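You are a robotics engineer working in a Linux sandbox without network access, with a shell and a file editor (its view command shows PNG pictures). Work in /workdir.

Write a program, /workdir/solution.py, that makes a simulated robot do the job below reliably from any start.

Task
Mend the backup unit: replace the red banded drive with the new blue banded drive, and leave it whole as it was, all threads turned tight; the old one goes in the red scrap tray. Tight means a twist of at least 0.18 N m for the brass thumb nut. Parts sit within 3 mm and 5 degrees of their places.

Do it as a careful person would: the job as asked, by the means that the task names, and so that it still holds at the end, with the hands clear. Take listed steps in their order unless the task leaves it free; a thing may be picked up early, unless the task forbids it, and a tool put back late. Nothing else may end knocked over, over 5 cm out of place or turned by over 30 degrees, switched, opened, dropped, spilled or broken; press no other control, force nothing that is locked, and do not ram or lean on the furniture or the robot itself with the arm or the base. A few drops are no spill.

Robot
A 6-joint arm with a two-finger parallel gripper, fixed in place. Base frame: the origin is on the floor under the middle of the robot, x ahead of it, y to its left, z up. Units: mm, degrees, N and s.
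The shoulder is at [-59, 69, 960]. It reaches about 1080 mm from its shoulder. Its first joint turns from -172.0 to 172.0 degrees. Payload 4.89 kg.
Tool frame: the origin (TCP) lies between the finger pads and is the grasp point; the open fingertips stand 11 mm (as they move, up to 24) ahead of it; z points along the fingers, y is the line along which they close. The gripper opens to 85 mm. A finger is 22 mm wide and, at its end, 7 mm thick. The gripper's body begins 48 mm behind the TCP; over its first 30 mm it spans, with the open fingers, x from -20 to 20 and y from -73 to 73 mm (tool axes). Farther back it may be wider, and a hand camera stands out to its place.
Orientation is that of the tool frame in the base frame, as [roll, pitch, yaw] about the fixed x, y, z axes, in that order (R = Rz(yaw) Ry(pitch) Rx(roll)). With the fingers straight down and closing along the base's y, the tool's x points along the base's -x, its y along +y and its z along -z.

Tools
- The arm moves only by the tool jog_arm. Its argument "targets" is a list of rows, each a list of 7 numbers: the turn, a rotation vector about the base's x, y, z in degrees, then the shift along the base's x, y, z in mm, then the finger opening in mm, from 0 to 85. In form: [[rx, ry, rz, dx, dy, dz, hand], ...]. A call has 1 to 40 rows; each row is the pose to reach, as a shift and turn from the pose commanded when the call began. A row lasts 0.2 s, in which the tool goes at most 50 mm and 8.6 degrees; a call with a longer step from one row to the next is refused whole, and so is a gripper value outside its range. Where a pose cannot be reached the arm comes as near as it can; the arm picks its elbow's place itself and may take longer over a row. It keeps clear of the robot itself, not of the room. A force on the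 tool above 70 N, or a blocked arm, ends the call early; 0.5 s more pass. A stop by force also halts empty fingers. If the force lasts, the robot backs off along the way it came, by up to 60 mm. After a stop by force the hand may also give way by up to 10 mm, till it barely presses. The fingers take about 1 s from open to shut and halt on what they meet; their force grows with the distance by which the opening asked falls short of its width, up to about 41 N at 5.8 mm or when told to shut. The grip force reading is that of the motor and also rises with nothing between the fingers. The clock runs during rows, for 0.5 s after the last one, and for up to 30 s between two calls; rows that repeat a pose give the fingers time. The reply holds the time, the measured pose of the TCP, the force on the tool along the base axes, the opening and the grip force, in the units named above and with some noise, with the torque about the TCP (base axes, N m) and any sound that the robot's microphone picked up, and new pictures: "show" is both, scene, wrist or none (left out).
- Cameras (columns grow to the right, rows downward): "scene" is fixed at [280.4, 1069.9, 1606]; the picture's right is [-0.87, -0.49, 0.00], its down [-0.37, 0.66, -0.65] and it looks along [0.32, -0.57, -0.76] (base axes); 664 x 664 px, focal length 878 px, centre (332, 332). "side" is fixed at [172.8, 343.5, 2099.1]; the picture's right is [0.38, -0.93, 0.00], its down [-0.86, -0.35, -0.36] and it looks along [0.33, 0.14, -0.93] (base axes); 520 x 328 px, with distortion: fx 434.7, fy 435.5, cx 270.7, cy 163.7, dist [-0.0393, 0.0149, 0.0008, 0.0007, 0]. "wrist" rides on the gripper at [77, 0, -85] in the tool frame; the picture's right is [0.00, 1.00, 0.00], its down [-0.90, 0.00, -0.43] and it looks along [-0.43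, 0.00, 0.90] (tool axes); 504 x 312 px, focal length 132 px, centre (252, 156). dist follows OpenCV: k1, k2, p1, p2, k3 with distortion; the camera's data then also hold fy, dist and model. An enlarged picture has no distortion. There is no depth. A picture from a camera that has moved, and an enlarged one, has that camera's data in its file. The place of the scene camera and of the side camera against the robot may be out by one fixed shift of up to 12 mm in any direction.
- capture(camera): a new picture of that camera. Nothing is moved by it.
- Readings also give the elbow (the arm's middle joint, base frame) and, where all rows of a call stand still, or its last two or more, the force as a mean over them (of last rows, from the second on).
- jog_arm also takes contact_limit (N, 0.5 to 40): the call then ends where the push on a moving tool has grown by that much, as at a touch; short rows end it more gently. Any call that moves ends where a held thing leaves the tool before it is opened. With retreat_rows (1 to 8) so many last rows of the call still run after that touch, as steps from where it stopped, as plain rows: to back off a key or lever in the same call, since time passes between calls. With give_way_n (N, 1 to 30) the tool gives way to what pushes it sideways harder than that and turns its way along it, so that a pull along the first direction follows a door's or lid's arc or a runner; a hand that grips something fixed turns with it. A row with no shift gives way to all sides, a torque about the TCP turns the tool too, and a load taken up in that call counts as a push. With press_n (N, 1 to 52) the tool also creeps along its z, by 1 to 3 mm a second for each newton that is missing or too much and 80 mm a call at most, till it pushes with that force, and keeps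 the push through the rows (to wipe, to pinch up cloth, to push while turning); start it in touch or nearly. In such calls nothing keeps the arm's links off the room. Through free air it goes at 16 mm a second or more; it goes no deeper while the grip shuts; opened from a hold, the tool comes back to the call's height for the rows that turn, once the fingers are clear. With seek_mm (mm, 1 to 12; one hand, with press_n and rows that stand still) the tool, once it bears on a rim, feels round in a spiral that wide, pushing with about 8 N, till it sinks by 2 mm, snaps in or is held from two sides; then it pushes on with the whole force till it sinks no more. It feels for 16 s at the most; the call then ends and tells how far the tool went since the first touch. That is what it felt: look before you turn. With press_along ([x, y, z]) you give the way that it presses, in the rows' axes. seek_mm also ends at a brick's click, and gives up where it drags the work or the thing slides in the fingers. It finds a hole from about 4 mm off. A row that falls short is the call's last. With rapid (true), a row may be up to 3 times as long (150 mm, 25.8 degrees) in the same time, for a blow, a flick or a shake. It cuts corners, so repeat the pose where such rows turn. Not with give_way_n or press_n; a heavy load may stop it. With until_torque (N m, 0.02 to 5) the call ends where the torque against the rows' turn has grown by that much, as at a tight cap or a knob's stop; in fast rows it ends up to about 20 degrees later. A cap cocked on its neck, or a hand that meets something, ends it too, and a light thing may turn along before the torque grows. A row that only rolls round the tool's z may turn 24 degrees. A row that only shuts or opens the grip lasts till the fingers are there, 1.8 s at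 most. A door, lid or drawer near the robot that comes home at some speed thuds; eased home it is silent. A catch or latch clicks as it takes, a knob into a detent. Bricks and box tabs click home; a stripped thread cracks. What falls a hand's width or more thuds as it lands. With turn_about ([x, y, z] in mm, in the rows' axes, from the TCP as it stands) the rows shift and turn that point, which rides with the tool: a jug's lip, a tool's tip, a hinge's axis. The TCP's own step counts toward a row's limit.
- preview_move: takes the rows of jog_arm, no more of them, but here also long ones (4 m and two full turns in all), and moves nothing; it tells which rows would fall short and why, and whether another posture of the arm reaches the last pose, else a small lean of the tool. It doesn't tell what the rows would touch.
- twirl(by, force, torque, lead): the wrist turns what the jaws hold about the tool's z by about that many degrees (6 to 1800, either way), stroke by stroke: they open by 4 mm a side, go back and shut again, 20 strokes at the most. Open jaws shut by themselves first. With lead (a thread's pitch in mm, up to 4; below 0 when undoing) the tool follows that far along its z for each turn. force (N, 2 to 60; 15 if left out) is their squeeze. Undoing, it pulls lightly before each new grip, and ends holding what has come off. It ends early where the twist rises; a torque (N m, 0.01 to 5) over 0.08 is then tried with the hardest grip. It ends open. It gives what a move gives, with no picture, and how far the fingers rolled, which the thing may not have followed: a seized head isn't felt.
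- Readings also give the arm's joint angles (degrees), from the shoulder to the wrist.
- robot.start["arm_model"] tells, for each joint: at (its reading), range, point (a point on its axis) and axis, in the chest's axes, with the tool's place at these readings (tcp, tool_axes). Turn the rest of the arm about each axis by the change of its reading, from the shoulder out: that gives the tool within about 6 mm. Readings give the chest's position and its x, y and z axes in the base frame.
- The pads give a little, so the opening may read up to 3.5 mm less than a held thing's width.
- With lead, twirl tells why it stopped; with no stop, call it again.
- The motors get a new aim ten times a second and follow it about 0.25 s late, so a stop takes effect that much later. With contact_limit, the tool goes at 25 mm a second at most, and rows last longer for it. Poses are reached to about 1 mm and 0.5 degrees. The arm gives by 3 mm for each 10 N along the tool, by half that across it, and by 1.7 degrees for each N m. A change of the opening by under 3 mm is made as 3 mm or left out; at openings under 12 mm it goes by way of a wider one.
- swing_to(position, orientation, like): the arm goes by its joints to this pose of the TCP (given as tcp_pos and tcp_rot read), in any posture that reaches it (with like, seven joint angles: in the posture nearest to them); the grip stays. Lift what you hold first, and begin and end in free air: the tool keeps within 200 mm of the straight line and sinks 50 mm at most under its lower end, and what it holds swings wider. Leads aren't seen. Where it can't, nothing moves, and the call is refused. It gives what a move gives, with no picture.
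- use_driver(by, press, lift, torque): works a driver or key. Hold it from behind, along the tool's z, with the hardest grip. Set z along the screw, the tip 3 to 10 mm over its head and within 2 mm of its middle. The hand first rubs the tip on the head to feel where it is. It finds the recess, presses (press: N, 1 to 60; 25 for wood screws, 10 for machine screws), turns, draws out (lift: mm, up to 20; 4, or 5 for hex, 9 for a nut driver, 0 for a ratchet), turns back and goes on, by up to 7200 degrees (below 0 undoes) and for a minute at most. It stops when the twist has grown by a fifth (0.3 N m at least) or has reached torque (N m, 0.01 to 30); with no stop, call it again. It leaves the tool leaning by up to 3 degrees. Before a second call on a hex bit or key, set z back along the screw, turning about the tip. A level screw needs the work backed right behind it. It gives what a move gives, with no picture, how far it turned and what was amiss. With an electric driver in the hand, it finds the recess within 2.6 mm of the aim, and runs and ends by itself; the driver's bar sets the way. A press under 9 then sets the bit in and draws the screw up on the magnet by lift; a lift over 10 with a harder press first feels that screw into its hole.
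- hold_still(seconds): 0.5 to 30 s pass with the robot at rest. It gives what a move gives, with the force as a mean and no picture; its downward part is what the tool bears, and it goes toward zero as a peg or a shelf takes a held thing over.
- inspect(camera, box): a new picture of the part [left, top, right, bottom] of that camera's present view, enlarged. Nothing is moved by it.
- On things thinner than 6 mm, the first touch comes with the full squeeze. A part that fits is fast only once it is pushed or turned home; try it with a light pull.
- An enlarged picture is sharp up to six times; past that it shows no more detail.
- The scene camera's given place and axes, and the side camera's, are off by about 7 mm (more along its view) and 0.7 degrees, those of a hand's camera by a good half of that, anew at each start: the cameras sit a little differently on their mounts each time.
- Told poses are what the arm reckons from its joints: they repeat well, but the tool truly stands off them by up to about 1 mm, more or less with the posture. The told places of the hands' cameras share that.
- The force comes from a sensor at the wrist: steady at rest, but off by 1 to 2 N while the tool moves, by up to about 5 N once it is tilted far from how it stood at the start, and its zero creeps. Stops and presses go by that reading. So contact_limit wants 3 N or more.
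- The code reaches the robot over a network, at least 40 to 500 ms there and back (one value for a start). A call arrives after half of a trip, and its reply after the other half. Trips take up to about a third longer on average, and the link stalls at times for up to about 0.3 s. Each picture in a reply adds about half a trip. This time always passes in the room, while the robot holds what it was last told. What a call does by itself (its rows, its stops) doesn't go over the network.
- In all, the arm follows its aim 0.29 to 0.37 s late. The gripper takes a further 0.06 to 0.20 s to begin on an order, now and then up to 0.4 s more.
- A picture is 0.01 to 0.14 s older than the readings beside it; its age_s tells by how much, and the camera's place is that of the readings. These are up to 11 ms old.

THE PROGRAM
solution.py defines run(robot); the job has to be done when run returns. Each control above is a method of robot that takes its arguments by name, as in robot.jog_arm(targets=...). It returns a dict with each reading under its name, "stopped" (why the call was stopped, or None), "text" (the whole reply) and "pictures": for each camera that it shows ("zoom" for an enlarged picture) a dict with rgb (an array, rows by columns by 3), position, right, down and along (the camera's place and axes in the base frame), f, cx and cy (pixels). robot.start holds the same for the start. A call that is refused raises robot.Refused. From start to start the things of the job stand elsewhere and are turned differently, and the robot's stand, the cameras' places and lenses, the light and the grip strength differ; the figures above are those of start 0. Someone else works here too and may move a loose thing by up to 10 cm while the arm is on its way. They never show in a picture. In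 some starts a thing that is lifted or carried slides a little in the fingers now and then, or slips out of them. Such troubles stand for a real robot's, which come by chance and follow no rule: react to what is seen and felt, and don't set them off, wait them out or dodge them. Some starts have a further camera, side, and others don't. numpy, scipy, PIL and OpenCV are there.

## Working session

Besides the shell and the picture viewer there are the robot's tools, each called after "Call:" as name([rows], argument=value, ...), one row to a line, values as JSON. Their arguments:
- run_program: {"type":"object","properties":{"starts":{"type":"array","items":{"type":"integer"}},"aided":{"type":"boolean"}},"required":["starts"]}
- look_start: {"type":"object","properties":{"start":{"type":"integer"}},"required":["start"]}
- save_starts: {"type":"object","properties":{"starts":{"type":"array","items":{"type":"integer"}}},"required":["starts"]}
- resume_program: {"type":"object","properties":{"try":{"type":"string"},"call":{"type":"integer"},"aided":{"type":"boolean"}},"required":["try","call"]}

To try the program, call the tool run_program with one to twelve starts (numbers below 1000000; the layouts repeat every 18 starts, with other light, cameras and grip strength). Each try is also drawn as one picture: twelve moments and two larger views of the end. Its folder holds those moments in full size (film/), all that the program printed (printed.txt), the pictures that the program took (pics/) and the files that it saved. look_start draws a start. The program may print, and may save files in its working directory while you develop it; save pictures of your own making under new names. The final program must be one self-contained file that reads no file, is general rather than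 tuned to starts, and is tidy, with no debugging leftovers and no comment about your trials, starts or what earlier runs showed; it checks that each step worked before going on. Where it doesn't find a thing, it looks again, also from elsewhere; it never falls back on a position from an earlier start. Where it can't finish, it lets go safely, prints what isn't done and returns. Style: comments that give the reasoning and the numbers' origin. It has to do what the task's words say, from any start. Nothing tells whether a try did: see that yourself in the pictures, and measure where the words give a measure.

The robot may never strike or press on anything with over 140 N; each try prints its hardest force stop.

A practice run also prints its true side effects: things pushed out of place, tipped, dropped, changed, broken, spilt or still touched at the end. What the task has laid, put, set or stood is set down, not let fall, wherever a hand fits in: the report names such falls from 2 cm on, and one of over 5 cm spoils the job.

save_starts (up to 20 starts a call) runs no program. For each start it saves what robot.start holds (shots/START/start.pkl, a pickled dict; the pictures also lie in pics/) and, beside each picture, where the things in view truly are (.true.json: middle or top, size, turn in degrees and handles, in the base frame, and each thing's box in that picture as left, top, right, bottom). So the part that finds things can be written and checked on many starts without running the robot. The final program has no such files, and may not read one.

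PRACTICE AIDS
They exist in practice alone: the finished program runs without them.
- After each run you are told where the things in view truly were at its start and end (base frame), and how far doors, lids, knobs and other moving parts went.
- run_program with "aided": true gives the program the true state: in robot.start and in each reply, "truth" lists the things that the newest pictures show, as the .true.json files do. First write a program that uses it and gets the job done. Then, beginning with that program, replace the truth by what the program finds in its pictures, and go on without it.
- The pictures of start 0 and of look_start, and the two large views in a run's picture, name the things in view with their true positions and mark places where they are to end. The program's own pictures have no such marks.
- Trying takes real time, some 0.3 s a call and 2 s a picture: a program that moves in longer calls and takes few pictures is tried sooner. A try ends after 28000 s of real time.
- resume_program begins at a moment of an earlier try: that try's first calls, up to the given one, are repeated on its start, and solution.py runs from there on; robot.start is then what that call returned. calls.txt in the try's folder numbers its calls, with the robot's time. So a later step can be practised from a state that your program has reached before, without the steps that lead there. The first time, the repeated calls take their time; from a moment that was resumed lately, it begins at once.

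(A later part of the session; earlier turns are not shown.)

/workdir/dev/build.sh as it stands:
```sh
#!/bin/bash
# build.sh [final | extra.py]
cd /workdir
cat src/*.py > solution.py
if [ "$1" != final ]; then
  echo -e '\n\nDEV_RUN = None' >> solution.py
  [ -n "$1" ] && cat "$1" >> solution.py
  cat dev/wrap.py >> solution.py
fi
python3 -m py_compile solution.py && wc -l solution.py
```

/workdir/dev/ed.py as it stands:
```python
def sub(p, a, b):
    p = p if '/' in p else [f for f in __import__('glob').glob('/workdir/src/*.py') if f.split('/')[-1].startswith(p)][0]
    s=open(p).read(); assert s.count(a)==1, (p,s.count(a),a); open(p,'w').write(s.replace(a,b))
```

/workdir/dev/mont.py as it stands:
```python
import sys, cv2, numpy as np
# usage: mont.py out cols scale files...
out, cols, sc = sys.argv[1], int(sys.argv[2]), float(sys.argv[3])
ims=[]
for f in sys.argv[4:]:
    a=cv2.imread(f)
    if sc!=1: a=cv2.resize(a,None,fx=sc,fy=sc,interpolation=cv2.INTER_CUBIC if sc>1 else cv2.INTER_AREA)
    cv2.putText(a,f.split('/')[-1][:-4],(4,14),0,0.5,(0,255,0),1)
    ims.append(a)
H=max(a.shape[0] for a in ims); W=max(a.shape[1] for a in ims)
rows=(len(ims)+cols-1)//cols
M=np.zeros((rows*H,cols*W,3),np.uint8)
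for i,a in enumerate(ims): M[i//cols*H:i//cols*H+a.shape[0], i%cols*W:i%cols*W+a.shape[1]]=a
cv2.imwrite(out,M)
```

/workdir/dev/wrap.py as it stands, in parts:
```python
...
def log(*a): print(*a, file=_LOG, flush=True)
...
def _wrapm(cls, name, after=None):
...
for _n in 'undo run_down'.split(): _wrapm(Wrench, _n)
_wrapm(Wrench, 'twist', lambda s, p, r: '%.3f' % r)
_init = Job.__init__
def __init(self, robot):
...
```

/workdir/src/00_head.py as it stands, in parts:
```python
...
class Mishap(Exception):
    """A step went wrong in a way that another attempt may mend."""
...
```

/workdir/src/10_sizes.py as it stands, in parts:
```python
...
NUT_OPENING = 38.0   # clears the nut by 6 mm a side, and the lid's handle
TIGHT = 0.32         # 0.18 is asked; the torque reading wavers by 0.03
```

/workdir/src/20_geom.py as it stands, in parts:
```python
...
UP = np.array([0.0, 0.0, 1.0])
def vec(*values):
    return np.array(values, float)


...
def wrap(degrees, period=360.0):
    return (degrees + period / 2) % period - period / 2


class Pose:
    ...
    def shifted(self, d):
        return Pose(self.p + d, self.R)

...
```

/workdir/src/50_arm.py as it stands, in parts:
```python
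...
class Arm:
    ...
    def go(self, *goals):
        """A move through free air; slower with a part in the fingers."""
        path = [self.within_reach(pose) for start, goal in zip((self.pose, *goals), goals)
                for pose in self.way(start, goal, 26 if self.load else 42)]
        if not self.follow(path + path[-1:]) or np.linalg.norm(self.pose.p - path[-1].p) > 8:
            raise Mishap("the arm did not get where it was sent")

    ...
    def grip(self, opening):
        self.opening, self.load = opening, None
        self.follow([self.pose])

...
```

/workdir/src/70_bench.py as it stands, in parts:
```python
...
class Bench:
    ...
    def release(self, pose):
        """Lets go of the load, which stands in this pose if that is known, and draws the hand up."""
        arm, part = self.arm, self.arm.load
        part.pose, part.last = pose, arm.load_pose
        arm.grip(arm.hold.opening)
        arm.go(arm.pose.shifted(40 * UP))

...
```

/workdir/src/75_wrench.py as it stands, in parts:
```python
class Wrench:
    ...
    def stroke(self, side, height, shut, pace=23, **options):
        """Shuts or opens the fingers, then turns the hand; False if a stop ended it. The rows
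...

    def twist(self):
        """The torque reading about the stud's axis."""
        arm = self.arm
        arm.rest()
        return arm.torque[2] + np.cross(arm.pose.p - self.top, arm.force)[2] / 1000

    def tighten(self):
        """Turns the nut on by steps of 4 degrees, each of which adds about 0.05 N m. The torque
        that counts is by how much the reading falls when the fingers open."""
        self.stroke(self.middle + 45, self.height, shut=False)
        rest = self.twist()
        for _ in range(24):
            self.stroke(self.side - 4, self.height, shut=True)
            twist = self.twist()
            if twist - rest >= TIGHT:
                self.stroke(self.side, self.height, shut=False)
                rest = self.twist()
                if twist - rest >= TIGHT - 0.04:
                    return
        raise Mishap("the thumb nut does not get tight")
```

```bash
cd /workdir; for s in 0 7 1; do echo "== $s"; awk '/> scrap_old/{f=1} /> fit_new/{f=0} f' runs/013_start$s/log.txt | cut -c1-215 | grep -v '^    fit' | tail -24; done
```

```text
== 0
  #165 t310.1 [614.2 600.6 873.1] [-179.9, 15.1, -90.0] F [ 0.5 -1.2 -0.1] Mz 0.01 w 85.1  
   < confirm [615.1 604.1 859.4] yaw 90.0 tilt 0.0 TRUE [615.0, 604.0, 810.0] y-90.0 t0 | [615.0, 399.0, 763.0] y-90.0 t0
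  #168 t312.5 [615.5 602.1 869.4] [-180.0, 15.1, -90.0] F [ 0.6 -1.1 -0.7] Mz 0.00 w 85.1  
  #169 t314.2 [614.6 601.4 848. ] [-180.0, 15.1, -90.0] F [ 0.6 -1.2  0.2] Mz 0.01 w 85.1  
  #170 t316.4 [615.4 601.5 848.6] [179.7, 14.6, -90.1] F [ 0.6 -1.3  1.2] Mz 0.00 w 70.1  
> lift red banded drive []
  #171 t320.1 [614.8 601.6 917.6] [179.7, 14.6, -90.1] F [ 0.2 -1.2 -1.6] Mz -0.02 w 70.1  pop
   < in_hand held [-6.7  0.1 -9.2] rv[  -0.  -162.1   -0.5] at [614.8 605.8 928. ] yaw 90.0 tilt 3.3 TRUE [615.0, 604.0, 879.0] y-90.0 t0 | [615.0, 399.0, 763.0] y-90.0 t0
> bring red banded drive [0.0]
   < choose w70 goal [615.8 381.  828.8] yaw -90.0 tilt 45.0 tool 27@90
  #174 t328.4 [616.3 391.5 860.6] [179.9, -27.0, 90.1] F [ 0.9 -1.7 -1.4] Mz 0.03 w 70.1  
   < in_hand held [ -5.5   0.1 -10. ] rv[  -0.1 -166.2   -0.3] at [616.3 382.2 867. ] yaw -89.7 tilt 40.8 TRUE [616.0, 415.0, 831.0] y90.0 t42 | [615.0, 399.0, 763.0] y-90.0 t0
  #177 t331.7 [615.  390.7 835.5] [-180.0, -31.2, 89.6] F [ 1.7 -2.5 -2.2] Mz 0.10 w 70.1  
> touch_down red banded drive []
  #178 t333.9 [616.  390.3 819.6] [179.9, -31.6, 89.7] F [ 0.5 -1.6  1.1] Mz 0.10 w 70.1  
   < touch_down -3.59
  #179 t338.2 [615.9 363.9 773.9] [-180.0, -31.9, 89.6] F [ 0.7 -0.2  2.3] Mz 0.07 w 70.1  
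> release red banded drive []
  #180 t340.3 [616.1 363.7 773.2] [-180.0, -31.9, 89.5] F [ 1.2 -2.  -1.7] Mz 0.08 w 84.5  
  #181 t341.5 [615.5 364.6 811.9] [179.9, -31.2, 89.5] F [ 1.7 -1.9 -2.9] Mz 0.03 w 84.8  
> drive_in_tray  []
  #182 t343.0 [615.2 364.6 936.9] [-180.0, -31.2, 89.5] F [ 1.7 -2.6 -1.5] Mz 0.09 w 85.1  
  #183 t346.3 [ 681.4  398.3 1002.7] [179.7, 0.1, -180.0] F [-0.3  0.  -0.2] Mz -0.03 w 85.1  
   < drive_in_tray 1.0
== 7
  #176 t316.7 [514.8 651.9 872.4] [179.8, 15.0, -89.6] F [-0.4  0.7  0.3] Mz -0.01 w 85.2  
   < confirm [514.7 655.4 859.5] yaw 90.9 tilt 0.0 TRUE [515.0, 654.0, 810.0] y-90.0 t0 | [515.0, 449.0, 763.0] y-90.0 t0
  #179 t319.1 [514.9 654.4 869.9] [179.8, 15.0, -89.1] F [-0.5  0.1  0.3] Mz -0.01 w 85.2  
  #180 t320.9 [514.3 653.3 847.8] [-179.6, 14.9, -89.0] F [-0.6  0.   0.1] Mz -0.01 w 85.2  
  #181 t322.8 [514.3 653.2 848.1] [-179.6, 14.9, -89.0] F [0.9 1.2 1.1] Mz -0.02 w 70.0  
> lift red banded drive []
  #182 t326.5 [514.1 653.  917.3] [-179.6, 14.9, -89.0] F [ 0.   0.1 -1.3] Mz -0.01 w 70.0  pop
   < in_hand held [ -6.2   0.  -10.3] rv[   0.4 -162.3    0.1] at [514.  656.3 928.7] yaw 90.6 tilt 2.8 TRUE [514.0, 654.0, 879.0] y-90.0 t0 | [515.0, 449.0, 763.0] y-90.0 t0
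> bring red banded drive [0.0]
   < choose w70 goal [516.2 431.  829.6] yaw -89.7 tilt 45.0 tool 27@91
  #185 t334.9 [516.4 441.4 860.7] [-180.0, -27.3, 90.9] F [-1.2 -0.1 -1.3] Mz -0.09 w 70.0  
   < in_hand held [-18.1  -0.3   5.1] rv[   0.6 -163.     0.1] at [516.4 427.6 847.9] yaw -89.6 tilt 44.3 TRUE [516.0, 466.0, 832.0] y90.0 t43 | [515.0, 449.0, 763.0] y-90.0 t0
  #188 t337.4 [516.7 443.8 854.3] [179.7, -28.0, 90.5] F [-1.2 -0.3 -0.9] Mz -0.08 w 70.0  
> touch_down red banded drive []
  #189 t339.5 [516.7 444.  837.5] [179.7, -28.0, 90.5] F [-1.1  0.1 -0.6] Mz -0.09 w 70.0  
   < touch_down -5.11
  #190 t343.8 [516.8 400.6 775.6] [179.7, -28.8, 90.4] F [-0.2  0.2  2.8] Mz -0.09 w 70.0  
> release red banded drive []
  #191 t345.9 [516.8 400.5 775.1] [179.8, -28.8, 90.4] F [-1.   0.3 -1.1] Mz -0.05 w 84.4  
  #192 t347.0 [516.6 401.6 813.5] [179.5, -28.4, 90.6] F [-0.8  0.  -0.7] Mz -0.08 w 85.2  
> drive_in_tray  []
  #193 t348.5 [515.9 401.2 936.8] [179.5, -28.4, 90.5] F [-1.2 -0.3 -0.8] Mz -0.10 w 85.2  
  #194 t351.8 [ 581.3  448.  1004.1] [179.9, 0.3, -179.7] F [ 0.2  0.2 -0.7] Mz 0.00 w 85.2  
   < drive_in_tray 1.0
== 1
  #202 t374.1 [515.6 652.3 872.9] [-179.9, 15.0, -89.8] F [ 0.2 -0.6 -0.6] Mz 0.00 w 85.3  
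   < confirm [515.3 654.6 860.9] yaw 90.2 tilt 0.0 TRUE [515.0, 654.0, 811.0] y-90.0 t0 | [515.0, 449.0, 763.0] y-90.0 t0
  #205 t376.8 [515.1 652.8 871.2] [-179.9, 15.0, -89.8] F [ 0.  -0.7 -0.7] Mz -0.01 w 85.3  
  #206 t378.6 [514.9 652.3 849.3] [179.4, 15.1, -90.0] F [-0.1 -0.9  0.5] Mz -0.01 w 85.3  
  #207 t380.8 [515.2 652.2 849.7] [179.5, 15.2, -89.9] F [-0.2 -0.9  1.9] Mz -0.02 w 69.9  
> lift red banded drive []
  #208 t384.6 [515.3 652.6 919. ] [179.5, 15.1, -90.0] F [-0.1 -0.7 -2.1] Mz -0.03 w 69.9  
   < in_hand held [-7.1  0.2 -9.2] rv[  -0.2 -160.7   -0.8] at [515.2 657.  929.6] yaw 90.2 tilt 4.2 TRUE [515.0, 654.0, 880.0] y-90.0 t0 | [515.0, 449.0, 763.0] y-90.0 t0
> bring red banded drive [0.0]
   < choose w70 goal [515.9 432.6 828.8] yaw -89.9 tilt 45.0 tool 26@90
  #211 t393.2 [516.1 442.6 860.3] [179.6, -25.6, 90.0] F [ 0.2 -0.9 -1.9] Mz 0.00 w 69.9  
   < in_hand held [-3.1  0.1 -4.7] rv[  -0.1 -168.2   -0.4] at [516.2 437.5 864. ] yaw -89.7 tilt 37.4 TRUE [516.0, 468.0, 824.0] y90.0 t38 | [515.0, 449.0, 763.0] y-90.0 t0
  #214 t396.7 [515.6 438.2 838.7] [179.8, -33.3, 90.0] F [-0.6 -1.7 -1.6] Mz -0.06 w 69.9  
> touch_down red banded drive []
  #215 t399.1 [515.8 438.5 824.2] [179.7, -33.4, 90.0] F [ 0.6 -1.6 -0.7] Mz 0.01 w 69.9 stopped in row 7: the force on the tool  
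   < touch_down -2.37
  #216 t403.5 [515.6 410.4 775.7] [179.8, -33.8, 90.0] F [ 0.5 -0.3  1.7] Mz 0.01 w 69.9  
> release red banded drive []
  #217 t404.9 [515.6 410.3 774.2] [179.5, -33.4, 90.2] F [ 0.8 -1.3 -1.1] Mz 0.07 w 84.4  
  #218 t406.1 [515.4 410.4 814.6] [179.5, -33.4, 90.1] F [ 0.8 -1.6 -2.7] Mz 0.01 w 84.8  
> drive_in_tray  []
  #219 t407.6 [515.1 410.3 936.2] [179.6, -33.4, 90.1] F [ 0.1 -1.9 -0.8] Mz -0.01 w 85.3  
  #220 t411.2 [ 581.6  450.3 1003.3] [179.9, 0.1, -179.9] F [-1.2  0.1  0.1] Mz -0.03 w 85.3  
   < drive_in_tray 1.0
```

```bash
cd /workdir; sed -n 176,180p runs/013_start0/calls.txt; cat > dev/ex5.py <<'EOF'
def ex5(robot):
    r = robot._r
    p0 = vec(*r.start['tcp_pos'])
    foot = vec(616, 449, 754); pad = vec(0, 4.4, -7.1)
    v = p0 + pad - foot; L = np.linalg.norm(v)
    def show(tag):
        rep = r.capture(camera='wrist')
        log(tag, rep.get('tcp_pos'), [(t['name'][:9], t['centre'], t['tilt']) for t in rep['truth'] if 'centre' in t and 'red' in t['name'] and 'goal' not in t['name']])
        cv2.imwrite('w%s.png' % tag, rep['pictures']['wrist']['rgb'][:, :, ::-1])
    show('0')
    sent = p0
    for k, s in enumerate(np.linspace(np.arcsin(v[2] / L), np.arcsin(15.6 / L), 7)[1:]):
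        p = foot + L * vec(0, -np.cos(s), np.sin(s)) - pad
        rep = r.jog_arm(targets=[[0, 0, 0, *map(float, (p - sent) * f), 0] for f in (0.33, 0.66, 1)]); sent = p
        log(rep['tcp_pos'], rep['ft_force'], rep['ft_torque'])
        show(str(k + 1))
    r.jog_arm(targets=[[0, 0, 0, 0, 0, 0, 85]]); show('open')
    r.jog_arm(targets=[[0, 0, 0, 0, 0, 40, 85]]); show('up')
DEV_RUN = ex5
EOF
dev/build.sh dev/ex5.py
```

```text
176 329.5 s inspect
177 331.7 s jog_arm
178 333.9 s jog_arm
179 338.2 s jog_arm
180 340.3 s jog_arm
1773 solution.py
```

Call:
resume_program(try="013_start0", call=178, aided=true)

```text
start 0: the program ran to its end; ended at 345 s after 17 calls; force stops 0; side effects: none; picture: runs/014_start0/film.png
truly, at the start (base frame, mm): silver unit lid middle [615.0, 604.0, 859.0], turned -90.0 degrees; blue banded drive middle [615.0, 774.0, 800.0], turned -90.0 degrees; brass thumb nut middle [615.0, 666.0, 883.0], turned -90.0 degrees; brass thumb nut middle [615.0, 542.0, 883.0], turned -90.0 degrees; red scrap tray top [615.0, 399.0, 754.0], turned 90.0 degrees
truly, at the end (base frame, mm): yellow clamp bar middle [379.0, 712.0, 745.0], turned -90.0 degrees; silver unit lid middle [424.0, 456.0, 774.0], turned -90.0 degrees; blue banded drive middle [615.0, 636.0, 810.0], turned -90.0 degrees; blue banded drive middle [615.0, 774.0, 800.0], turned -90.0 degrees; blue banded drive middle [615.0, 572.0, 810.0], turned -90.0 degrees; brass thumb nut middle [451.0, 604.0, 750.0], turned 47.0 degrees; brass thumb nut middle [455.0, 696.0, 750.0], turned 49.0 degrees; red banded drive middle [616.0, 393.0, 759.0], turned 108.0 degrees; red scrap tray top [615.0, 391.0, 754.0], turned 90.0 degrees; red scrap tray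 middle [615.0, 391.0, 763.0], turned -90.0 degrees; backup unit middle [615.0, 604.0, 817.0], turned -90.0 degrees; repair parts board middle [670.0, 604.0, 760.0], turned -90.0 degrees; teal staff t-shirt middle [811.0, 166.0, 796.0], its own corners (two of the hem, then the upper outer ends) [[722.0, 192.0, 746.0], [771.0, 174.0, 745.0], [714.0, 107.0, 759.0], [743.0, 117.0, 745.0]], the middle of its top edge [849.0, 169.0, 840.0], 10% lying open; white washing tub middle [812.0, 167.0, 780.0], turned -90.0 degrees; white plug middle [502.0, 46.0, 744.0], turned 0.0 degrees; backup unit leaflet middle [943.0, 535.0, 873.0], turned -81.0 degrees
```

```bash
cd /workdir; cat runs/014_start0/log.txt | cut -c1-200; python3 dev/mont.py dev/a.png 3 0.8 runs/014_start0/w{0,2,4,6,open,up}.png
```

```text
0 None [('red bande', [616.0, 417.0, 791.0], 46), ('red scrap', [615.0, 399.0, 763.0], 0)]
[615.7, 384.6, 813.6] [0.7, -2.4, 3.6] [0.54, 0.2, 0.11]
1 None [('red bande', [616.0, 412.0, 788.0], 52), ('red scrap', [615.0, 399.0, 763.0], 0)]
[615.8, 379.3, 806.7] [1.1, -2.8, 3.6] [0.56, 0.15, 0.09]
2 None [('red bande', [616.0, 409.0, 783.0], 58), ('red scrap', [615.0, 399.0, 763.0], 0)]
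[615.7, 375.4, 800.1] [1.5, -1.6, 2.9] [0.54, 0.15, 0.07]
3 None [('red bande', [616.0, 406.0, 779.0], 64), ('red scrap', [615.0, 399.0, 763.0], 0)]
[615.7, 371.6, 792.6] [1.2, -1.4, 2.4] [0.65, 0.13, 0.09]
4 None [('red bande', [616.0, 403.0, 775.0], 70), ('red scrap', [615.0, 399.0, 763.0], 0)]
[615.6, 368.9, 784.8] [1.3, -1.2, 2.8] [0.57, 0.1, 0.07]
5 None [('red bande', [616.0, 401.0, 770.0], 76), ('red scrap', [615.0, 399.0, 763.0], 0)]
[615.8, 366.6, 776.3] [0.0, -2.1, 3.0] [0.64, 0.13, 0.18]
6 None [('red bande', [616.0, 399.0, 765.0], 83), ('red scrap', [615.0, 399.0, 763.0], 0)]
open None [('red bande', [616.0, 398.0, 759.0], 90), ('red scrap', [616.0, 398.0, 763.0], 0)]
up None [('red bande', [616.0, 393.0, 759.0], 90), ('red scrap', [615.0, 391.0, 763.0], 0)]
END
```

View /workdir/dev/a.png

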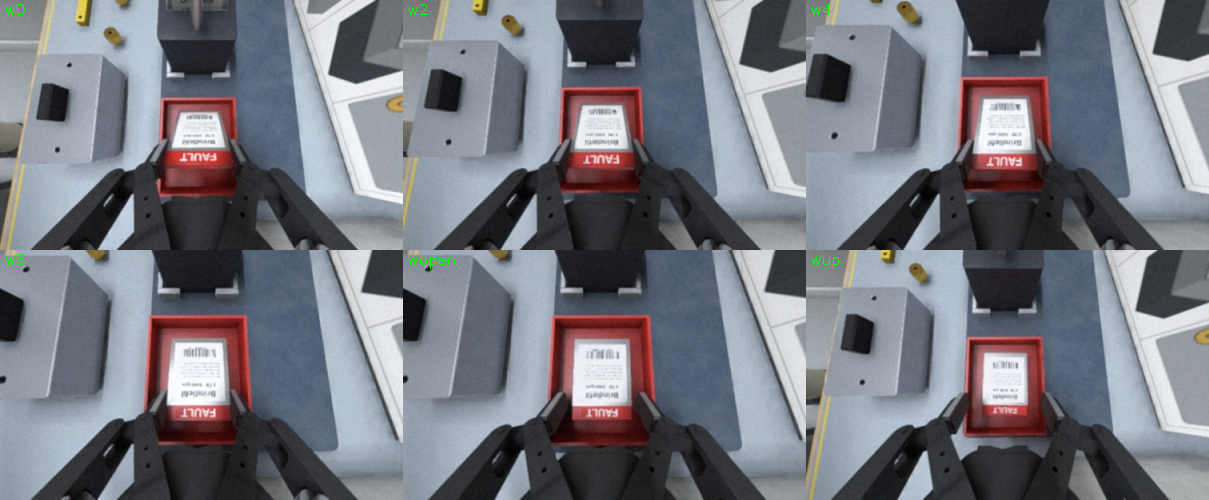

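```bash
cd /workdir; cat > dev/mis.sh <<'EOF'
#!/bin/bash
# mis.sh run start pattern before after
grep -vE '^(> twist|   < twist)' /workdir/runs/$1_start$2/log.txt | grep -B$4 -A$5 -E "$3" | sed 's/ rv\[[^]]*\]//g; s/  */ /g' | cut -c1-${6:-190}
EOF
chmod +x dev/mis.sh; dev/mis.sh 013 1 'slipped' 4 0; echo ======; awk '/nut slipped/{f=1} /> run_down/{f=0} f' runs/013_start1/log.txt | grep -E '^(>|!!|   <)' | sed 's/ rv\[[^]]*\]//g; s/  */ /g' | cut -c1-200
```

```text
 #178 t335.6 [515.4 652.5 848.2] [179.9, 14.6, -89.7] F [-0.2 -0.7 0.4] Mz 0.00 w 85.3 
 #179 t337.8 [515.7 652.5 848.6] [-179.8, 14.9, -89.7] F [-0.3 -0.8 0.3] Mz -0.01 w 69.9 
> lift red banded drive []
 #180 t340.1 [515.4 652.6 889.7] [-179.8, 14.9, -89.7] F [ 0. -1.4 -0.5] Mz -0.02 w 42.8 stopped in row 9: the held thing left th pop
!! Mishap the red banded drive slipped out of the fingers
--
> seat thumb nut [12.0]
> bring thumb nut [913.5]
 < choose w26 goal [515.3 716.4 899.9] yaw -29.8 tilt 0.0 tool -1@-90
 #340 t593.3 [392. 670.4 853.4] [179.8, 0.3, -90.1] F [-0.6 0.2 -0.8] Mz -0.02 w 0.0 stopped in row 7: the held thing left th 
!! Mishap the thumb nut slipped out of the fingers
--
> park thumb nut []
> bring thumb nut [0.0]
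 < choose w26 goal [337.5 653.9 753.5] yaw 90.2 tilt 90.0 tool 0@0
 #367 t630.3 [383.8 670.5 813.6] [-179.8, 0.2, -146.2] F [-0.5 0.1 -0.2] Mz 0.01 w 0.0 stopped in row 5: the held thing left th 
!! Mishap the thumb nut slipped out of the fingers
======
!! Mishap the thumb nut slipped out of the fingers
> clear_hand []
> refit_nut thumb nut [62.0]
> take thumb nut []
> search thumb nut []
> examine thumb nut []
 < examine [396.5 674.6 752.2] yaw -78.2 tilt 90.0 TRUE [386.0, 672.0, 753.0] y102.0 t90 | [351.0, 750.0, 750.0] y46.0 t0
 < choose None
 < choose w26 goal [337.5 653.9 753.5] yaw 90.2 tilt 90.0 tool 0@0
 < confirm [397.1 674.8 751.2] yaw -77.5 tilt 90.0 TRUE [386.0, 672.0, 753.0] y102.0 t90 | [351.0, 750.0, 750.0] y46.0 t0
 < confirm [397.7 674.7 750.6] yaw -78.0 tilt 90.0 TRUE [386.0, 672.0, 753.0] y102.0 t90 | [351.0, 750.0, 750.0] y46.0 t0
> lift thumb nut []
 < in_hand held [-9.4 0. 16.1] at [397.9 674.9 766. ] yaw -76.6 tilt 89.1 TRUE [386.0, 672.0, 768.0] y102.0 t90 | [351.0, 750.0, 750.0] y46.0 t0
> park thumb nut []
> bring thumb nut [0.0]
 < choose w26 goal [337.5 653.9 753.5] yaw 90.2 tilt 90.0 tool 0@0
!! Mishap the thumb nut slipped out of the fingers
> clear_hand []
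> refit_nut thumb nut [62.0]
> take thumb nut []
> search thumb nut []
> examine thumb nut []
 < examine [420.2 677.7 740.5] yaw -81.5 tilt 177.4 TRUE [419.0, 677.0, 750.0] y136.0 t180 | [351.0, 750.0, 750.0] y46.0 t0
 < choose None
 < choose w26 goal [347.5 664. 753.5] yaw -179.8 tilt 90.0 tool 48@90
 < confirm [422.3 677.4 738. ] yaw -111.7 tilt 179.1 TRUE [419.0, 677.0, 750.0] y136.0 t180 | [351.0, 750.0, 750.0] y46.0 t0
 < confirm None TRUE [394.0, 624.0, 750.0] y132.0 t180 | [351.0, 750.0, 750.0] y46.0 t0
!! Mishap the thumb nut is not where it was
> clear_hand []
> refit_nut thumb nut [62.0]
> take thumb nut []
> search thumb nut []
> examine thumb nut []
 < examine [394. 624.3 739.5] yaw -78.9 tilt 180.0 TRUE [394.0, 624.0, 750.0] y132.0 t180 | [351.0, 750.0, 750.0] y46.0 t0
 < choose None
 < choose w26 goal [347.5 644. 753.5] yaw 0.2 tilt 90.0 tool 45@-90
 < confirm [397.6 624.7 737.5] yaw -110.3 tilt 180.0 TRUE [394.0, 624.0, 750.0] y132.0 t180 | [351.0, 750.0, 750.0] y46.0 t0
 < confirm [397.6 624.6 739.1] yaw -110.3 tilt 180.0 TRUE [394.0, 624.0, 750.0] y132.0 t180 | [351.0, 750.0, 750.0] y46.0 t0
> lift thumb nut []
 < in_hand held [11.7 -0. 26.9] at [397.6 624.8 755.1] yaw -110.2 tilt 179.8 TRUE [394.0, 624.0, 766.0] y133.0 t180 | [351.0, 750.0, 750.0] y46.0 t0
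> park thumb nut []
> bring thumb nut [0.0]
 < choose w26 goal [347.5 644. 753.5] yaw 0.2 tilt 90.0 tool 45@-90
 < in_hand held [11.9 0.1 25.8] at [347.1 643.8 774.3] yaw 0.2 tilt 89.7 TRUE [347.0, 654.0, 777.0] y180.0 t90 | [351.0, 750.0, 750.0] y46.0 t0
> touch_down thumb nut []
 < touch_down 1.12
> release thumb nut []
> take thumb nut []
 < choose w26 goal [515.3 716.4 899.9] yaw 90.2 tilt 0.0 tool 50@-30
 < confirm [347.6 645.1 752.9] yaw 0.8 tilt 90.0 TRUE [347.0, 654.0, 753.0] y-179.0 t90 | [351.0, 750.0, 750.0] y46.0 t0
 < confirm [347.4 644.6 753.3] yaw 1.3 tilt 90.0 TRUE [347.0, 654.0, 753.0] y-179.0 t90 | [351.0, 750.0, 750.0] y46.0 t0
> lift thumb nut []
 < in_hand held [ 9.4 0.1 12.1] at [347.3 644.4 769. ] yaw 1.7 tilt 89.5 TRUE [347.0, 654.0, 768.0] y-179.0 t90 | [351.0, 750.0, 750.0] y46.0 t0
> seat thumb nut [12.0]
> bring thumb nut [913.5]
 < choose w26 goal [515.3 716.4 899.9] yaw 90.2 tilt 0.0 tool 49@-30
 < in_hand held [ 9.2 0.1 12.3] at [515. 716.1 931.7] yaw 90.0 tilt 0.5 TRUE [514.0, 716.0, 922.0] y-165.0 t0 | [351.0, 750.0, 750.0] y46.0 t0
 < in_hand held [ 9.2 0.1 12.3] at [516.1 716.9 913.1] yaw 90.1 tilt 0.2 TRUE [515.0, 717.0, 903.0] y-165.0 t0 | [351.0, 750.0, 750.0] y46.0 t0
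> touch_down thumb nut []
 < touch_down -0.59
> release thumb nut []
> nut_height thumb nut [62.0]
 < confirm [515.8 716.4 899.4] yaw 90.2 tilt 0.0 TRUE [515.0, 716.0, 889.0] y-165.0 t0 | [351.0, 750.0, 750.0] y46.0 t0
 < nut_height 5.87
```

```bash
cd /workdir; dev/mis.sh 013 7 'lid slipped' 5 0; dev/mis.sh 013 0 'lid slipped' 5 0; for s in 7 0; do echo == $s; awk '/lid slipped/{f=1} /> lift/{if(f)exit} f' runs/013_start$s/log.txt | grep -E '^(>|!!|   <)' | sed 's/ rv\[[^]]*\]//g; s/  */ /g' | cut -c1-200; done; echo == 15;  dev/mis.sh 013 15 'nut slipped' 3 0; grep -A200 'nut slipped' runs/013_start15/log.txt | grep -E '^(>|!!|   <)' | head -12 | sed 's/ rv\[[^]]*\]//g; s/  */ /g' | cut -c1-200
```

```text
 < in_hand held [ 0.3 0. 26.6] at [277.5 526.9 853.7] yaw 90.2 tilt 1.3 TRUE [277.0, 527.0, 840.0] y-90.0 t0
> seat lid [-5.0]
> bring lid [897.4]
 < choose w14 goal [514.9 654.5 874.4] yaw 90.3 tilt 0.0 tool 1@-90
 #306 t515.3 [321.5 550.5 849.6] [-180.0, 0.1, -90.2] F [-0.3 0.5 -0.5] Mz 0.00 w 0.0 stopped in row 6: the held thing left th 
!! Mishap the lid slipped out of the fingers
 #267 t467.8 [423.5 455.6 835.8] [-180.0, -0.1, -89.6] F [-0.6 0.2 -0.5] Mz -0.02 w 31.7 
 #268 t469.5 [424.1 456. 813.3] [-180.0, -0.1, -89.6] F [ 0. 0. -0.1] Mz -0.02 w 31.7 
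 #269 t471.0 [424. 456. 813.1] [-179.7, 0.1, -89.6] F [-0.3 -0. -0.1] Mz -0.02 w 14.1 
> lift lid []
 #270 t472.7 [423.8 455.8 841. ] [-179.6, 0.1, -89.6] F [-0.4 0.8 -0.6] Mz -0.04 w 0.0 stopped in row 6: the held thing left th 
!! Mishap the lid slipped out of the fingers
== 7
!! Mishap the lid slipped out of the fingers
> clear_hand []
> refit lid [-20.0, 3.0]
> take lid []
> search lid []
> examine lid []
 < examine [284. 525.5 788.8] yaw 90.5 tilt 0.0 TRUE [283.0, 526.0, 774.0] y-90.0 t0
 < choose w14 goal [514.9 654.5 874.4] yaw 90.3 tilt 0.0 tool 0@-90
 < confirm [283.8 526. 789. ] yaw 90.5 tilt 0.0 TRUE [283.0, 526.0, 774.0] y-90.0 t0
 < confirm [283.4 526. 789. ] yaw 90.5 tilt 0.0 TRUE [283.0, 526.0, 774.0] y-90.0 t0
== 0
!! Mishap the lid slipped out of the fingers
> clear_hand []
> refit lid [-20.0, 3.0]
> take lid []
> search lid []
> examine lid []
 < examine [424.4 455.8 788.7] yaw 90.4 tilt 0.0 TRUE [424.0, 456.0, 774.0] y-90.0 t0
 < choose w14 goal [615.2 603.7 873.6] yaw 90.0 tilt 0.0 tool 0@-90
 < confirm [424.1 455.9 788.3] yaw 90.4 tilt 0.0 TRUE [424.0, 456.0, 774.0] y-90.0 t0
 < confirm [424.1 455.9 788.4] yaw 90.4 tilt 0.0 TRUE [424.0, 456.0, 774.0] y-90.0 t0
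== 15
> bring thumb nut [0.0]
 < choose w26 goal [450.5 745.4 760.3] yaw -29.8 tilt 0.0 tool -1@23
 #120 t310.2 [580.8 623.9 935.9] [-180.0, 0.4, 21.4] F [0.7 0.1 0.3] Mz 0.00 w 0.0 stopped in row 5: the held thing left th 
!! Mishap the thumb nut slipped out of the fingers
!! Mishap the thumb nut slipped out of the fingers
> clear_hand []
> remove_nut thumb nut [-62.0]
> search thumb nut []
> examine thumb nut []
 < examine [582. 627.3 872.2] yaw -74.3 tilt 178.8 TRUE [449.0, 651.0, 750.0] y-133.0 t0 | [582.0, 627.0, 883.0] y32.0 t179
> take thumb nut []
 < choose None
 < choose w26 goal [450.5 755.4 753.3] yaw -179.8 tilt 90.0 tool 46@90
 < confirm [584.5 627.6 871.7] yaw -134.3 tilt 178.9 TRUE [449.0, 651.0, 750.0] y-133.0 t0 | [582.0, 627.0, 883.0] y32.0 t179
 < confirm [584.9 628. 871.9] yaw -134.3 tilt 178.8 TRUE [449.0, 651.0, 750.0] y-133.0 t0 | [582.0, 627.0, 883.0] y32.0 t179
> lift thumb nut []
```

```bash
cd /workdir; cat > /tmp/e.py <<'EOF'
import sys; sys.path.insert(0,'dev')
from ed import sub
sub('10', '''TIGHT = 0.32         # 0.18 is asked; the torque reading wavers by 0.03
''', '''TIGHT = 0.18         # as the task asks
''')
s=open('src/75_wrench.py').read()
i=s.index('    def twist(self):')
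s=s[:i]+'''    def twist(self):
        """The torque reading about the stud's axis."""
        arm = self.arm
        return arm.torque[2] + np.cross(arm.pose.p - self.top, arm.force)[2] / 1000

    def tighten(self):
        """Turns the nut on by steps of 4 degrees, each of which adds about 0.05 N m. The reading
        wavers by 0.03 N m, so two steps are averaged and twice the torque asked is aimed at;
        not far above that the pads ride over the knurl."""
        self.stroke(self.middle + 45, self.height, shut=False)
        rest, last, best = self.twist(), 0.0, 0.0
        for _ in range(24):
            self.stroke(self.side - 4, self.height, shut=True)
            before, last = last, self.twist() - rest
            best = max(best, (before + last) / 2)
            if best >= 2 * TIGHT:
                break
        # What the reading still shows when the fingers are open was drift.
        self.stroke(self.side, self.height, shut=False)
        if best - max(self.twist() - rest, 0) < 1.5 * TIGHT:
            raise Mishap("the thumb nut does not get tight")


'''
open('src/75_wrench.py','w').write(s)
sub('70', '''        arm.grip(arm.hold.opening)
        arm.go(arm.pose.shifted(40 * UP))''', '''        arm.grip(arm.hold.width + 8)   # any wider, the fingers would rub on the tray's walls
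        arm.go(arm.pose.shifted(40 * UP))''')
sub('dev/wrap.py', "_wrapm(Wrench, 'twist', lambda s, p, r: '%.3f' % r)\n", "")
EOF
python3 /tmp/e.py
cat > dev/drops1.py <<'EOF'
DROPS = {0: {'red': {1: .2}, 'blue': {1: .3}, 'lid': {2: .9}},
 1: {'red': {1: .5}, 'blue': {1: .6}, 'clamp': {2: .8}},
 2: {'red': {1: .7}, 'blue': {1: .9}, 'thumb': {3: .8}},
 3: {'lid': {1: .2}, 'clamp': {1: .3}, 'blue': {1: .1}},
 4: {'thumb': {1: .3}, 'red': {1: .35}, 'lid': {2: .6}},
 5: {'lid': {1: .4}, 'clamp': {1: .15}, 'blue': {1: .45}},
 6: {'thumb': {2: .5}, 'red': {1: .85}, 'clamp': {2: .95}},
 8: {'lid': {1: .6}, 'blue': {1: .75}, 'thumb': {4: .95}},
 9: {'clamp': {1: .5}, 'red': {1: .1}, 'thumb': {3: .6}},
 12: {'thumb': {1: .15}, 'red': {1: .6}, 'lid': {2: .75}},
 16: {'thumb': {2: .25}, 'blue': {1: .55}, 'clamp': {2: .65}},
 17: {'lid': {1: .1}, 'red': {1: .42}, 'blue': {1: .2}}}
EOF
cat dev/drops1.py dev/drophook.py > /tmp/x.py; dev/build.sh /tmp/x.py
```

```text
1793 solution.py
```

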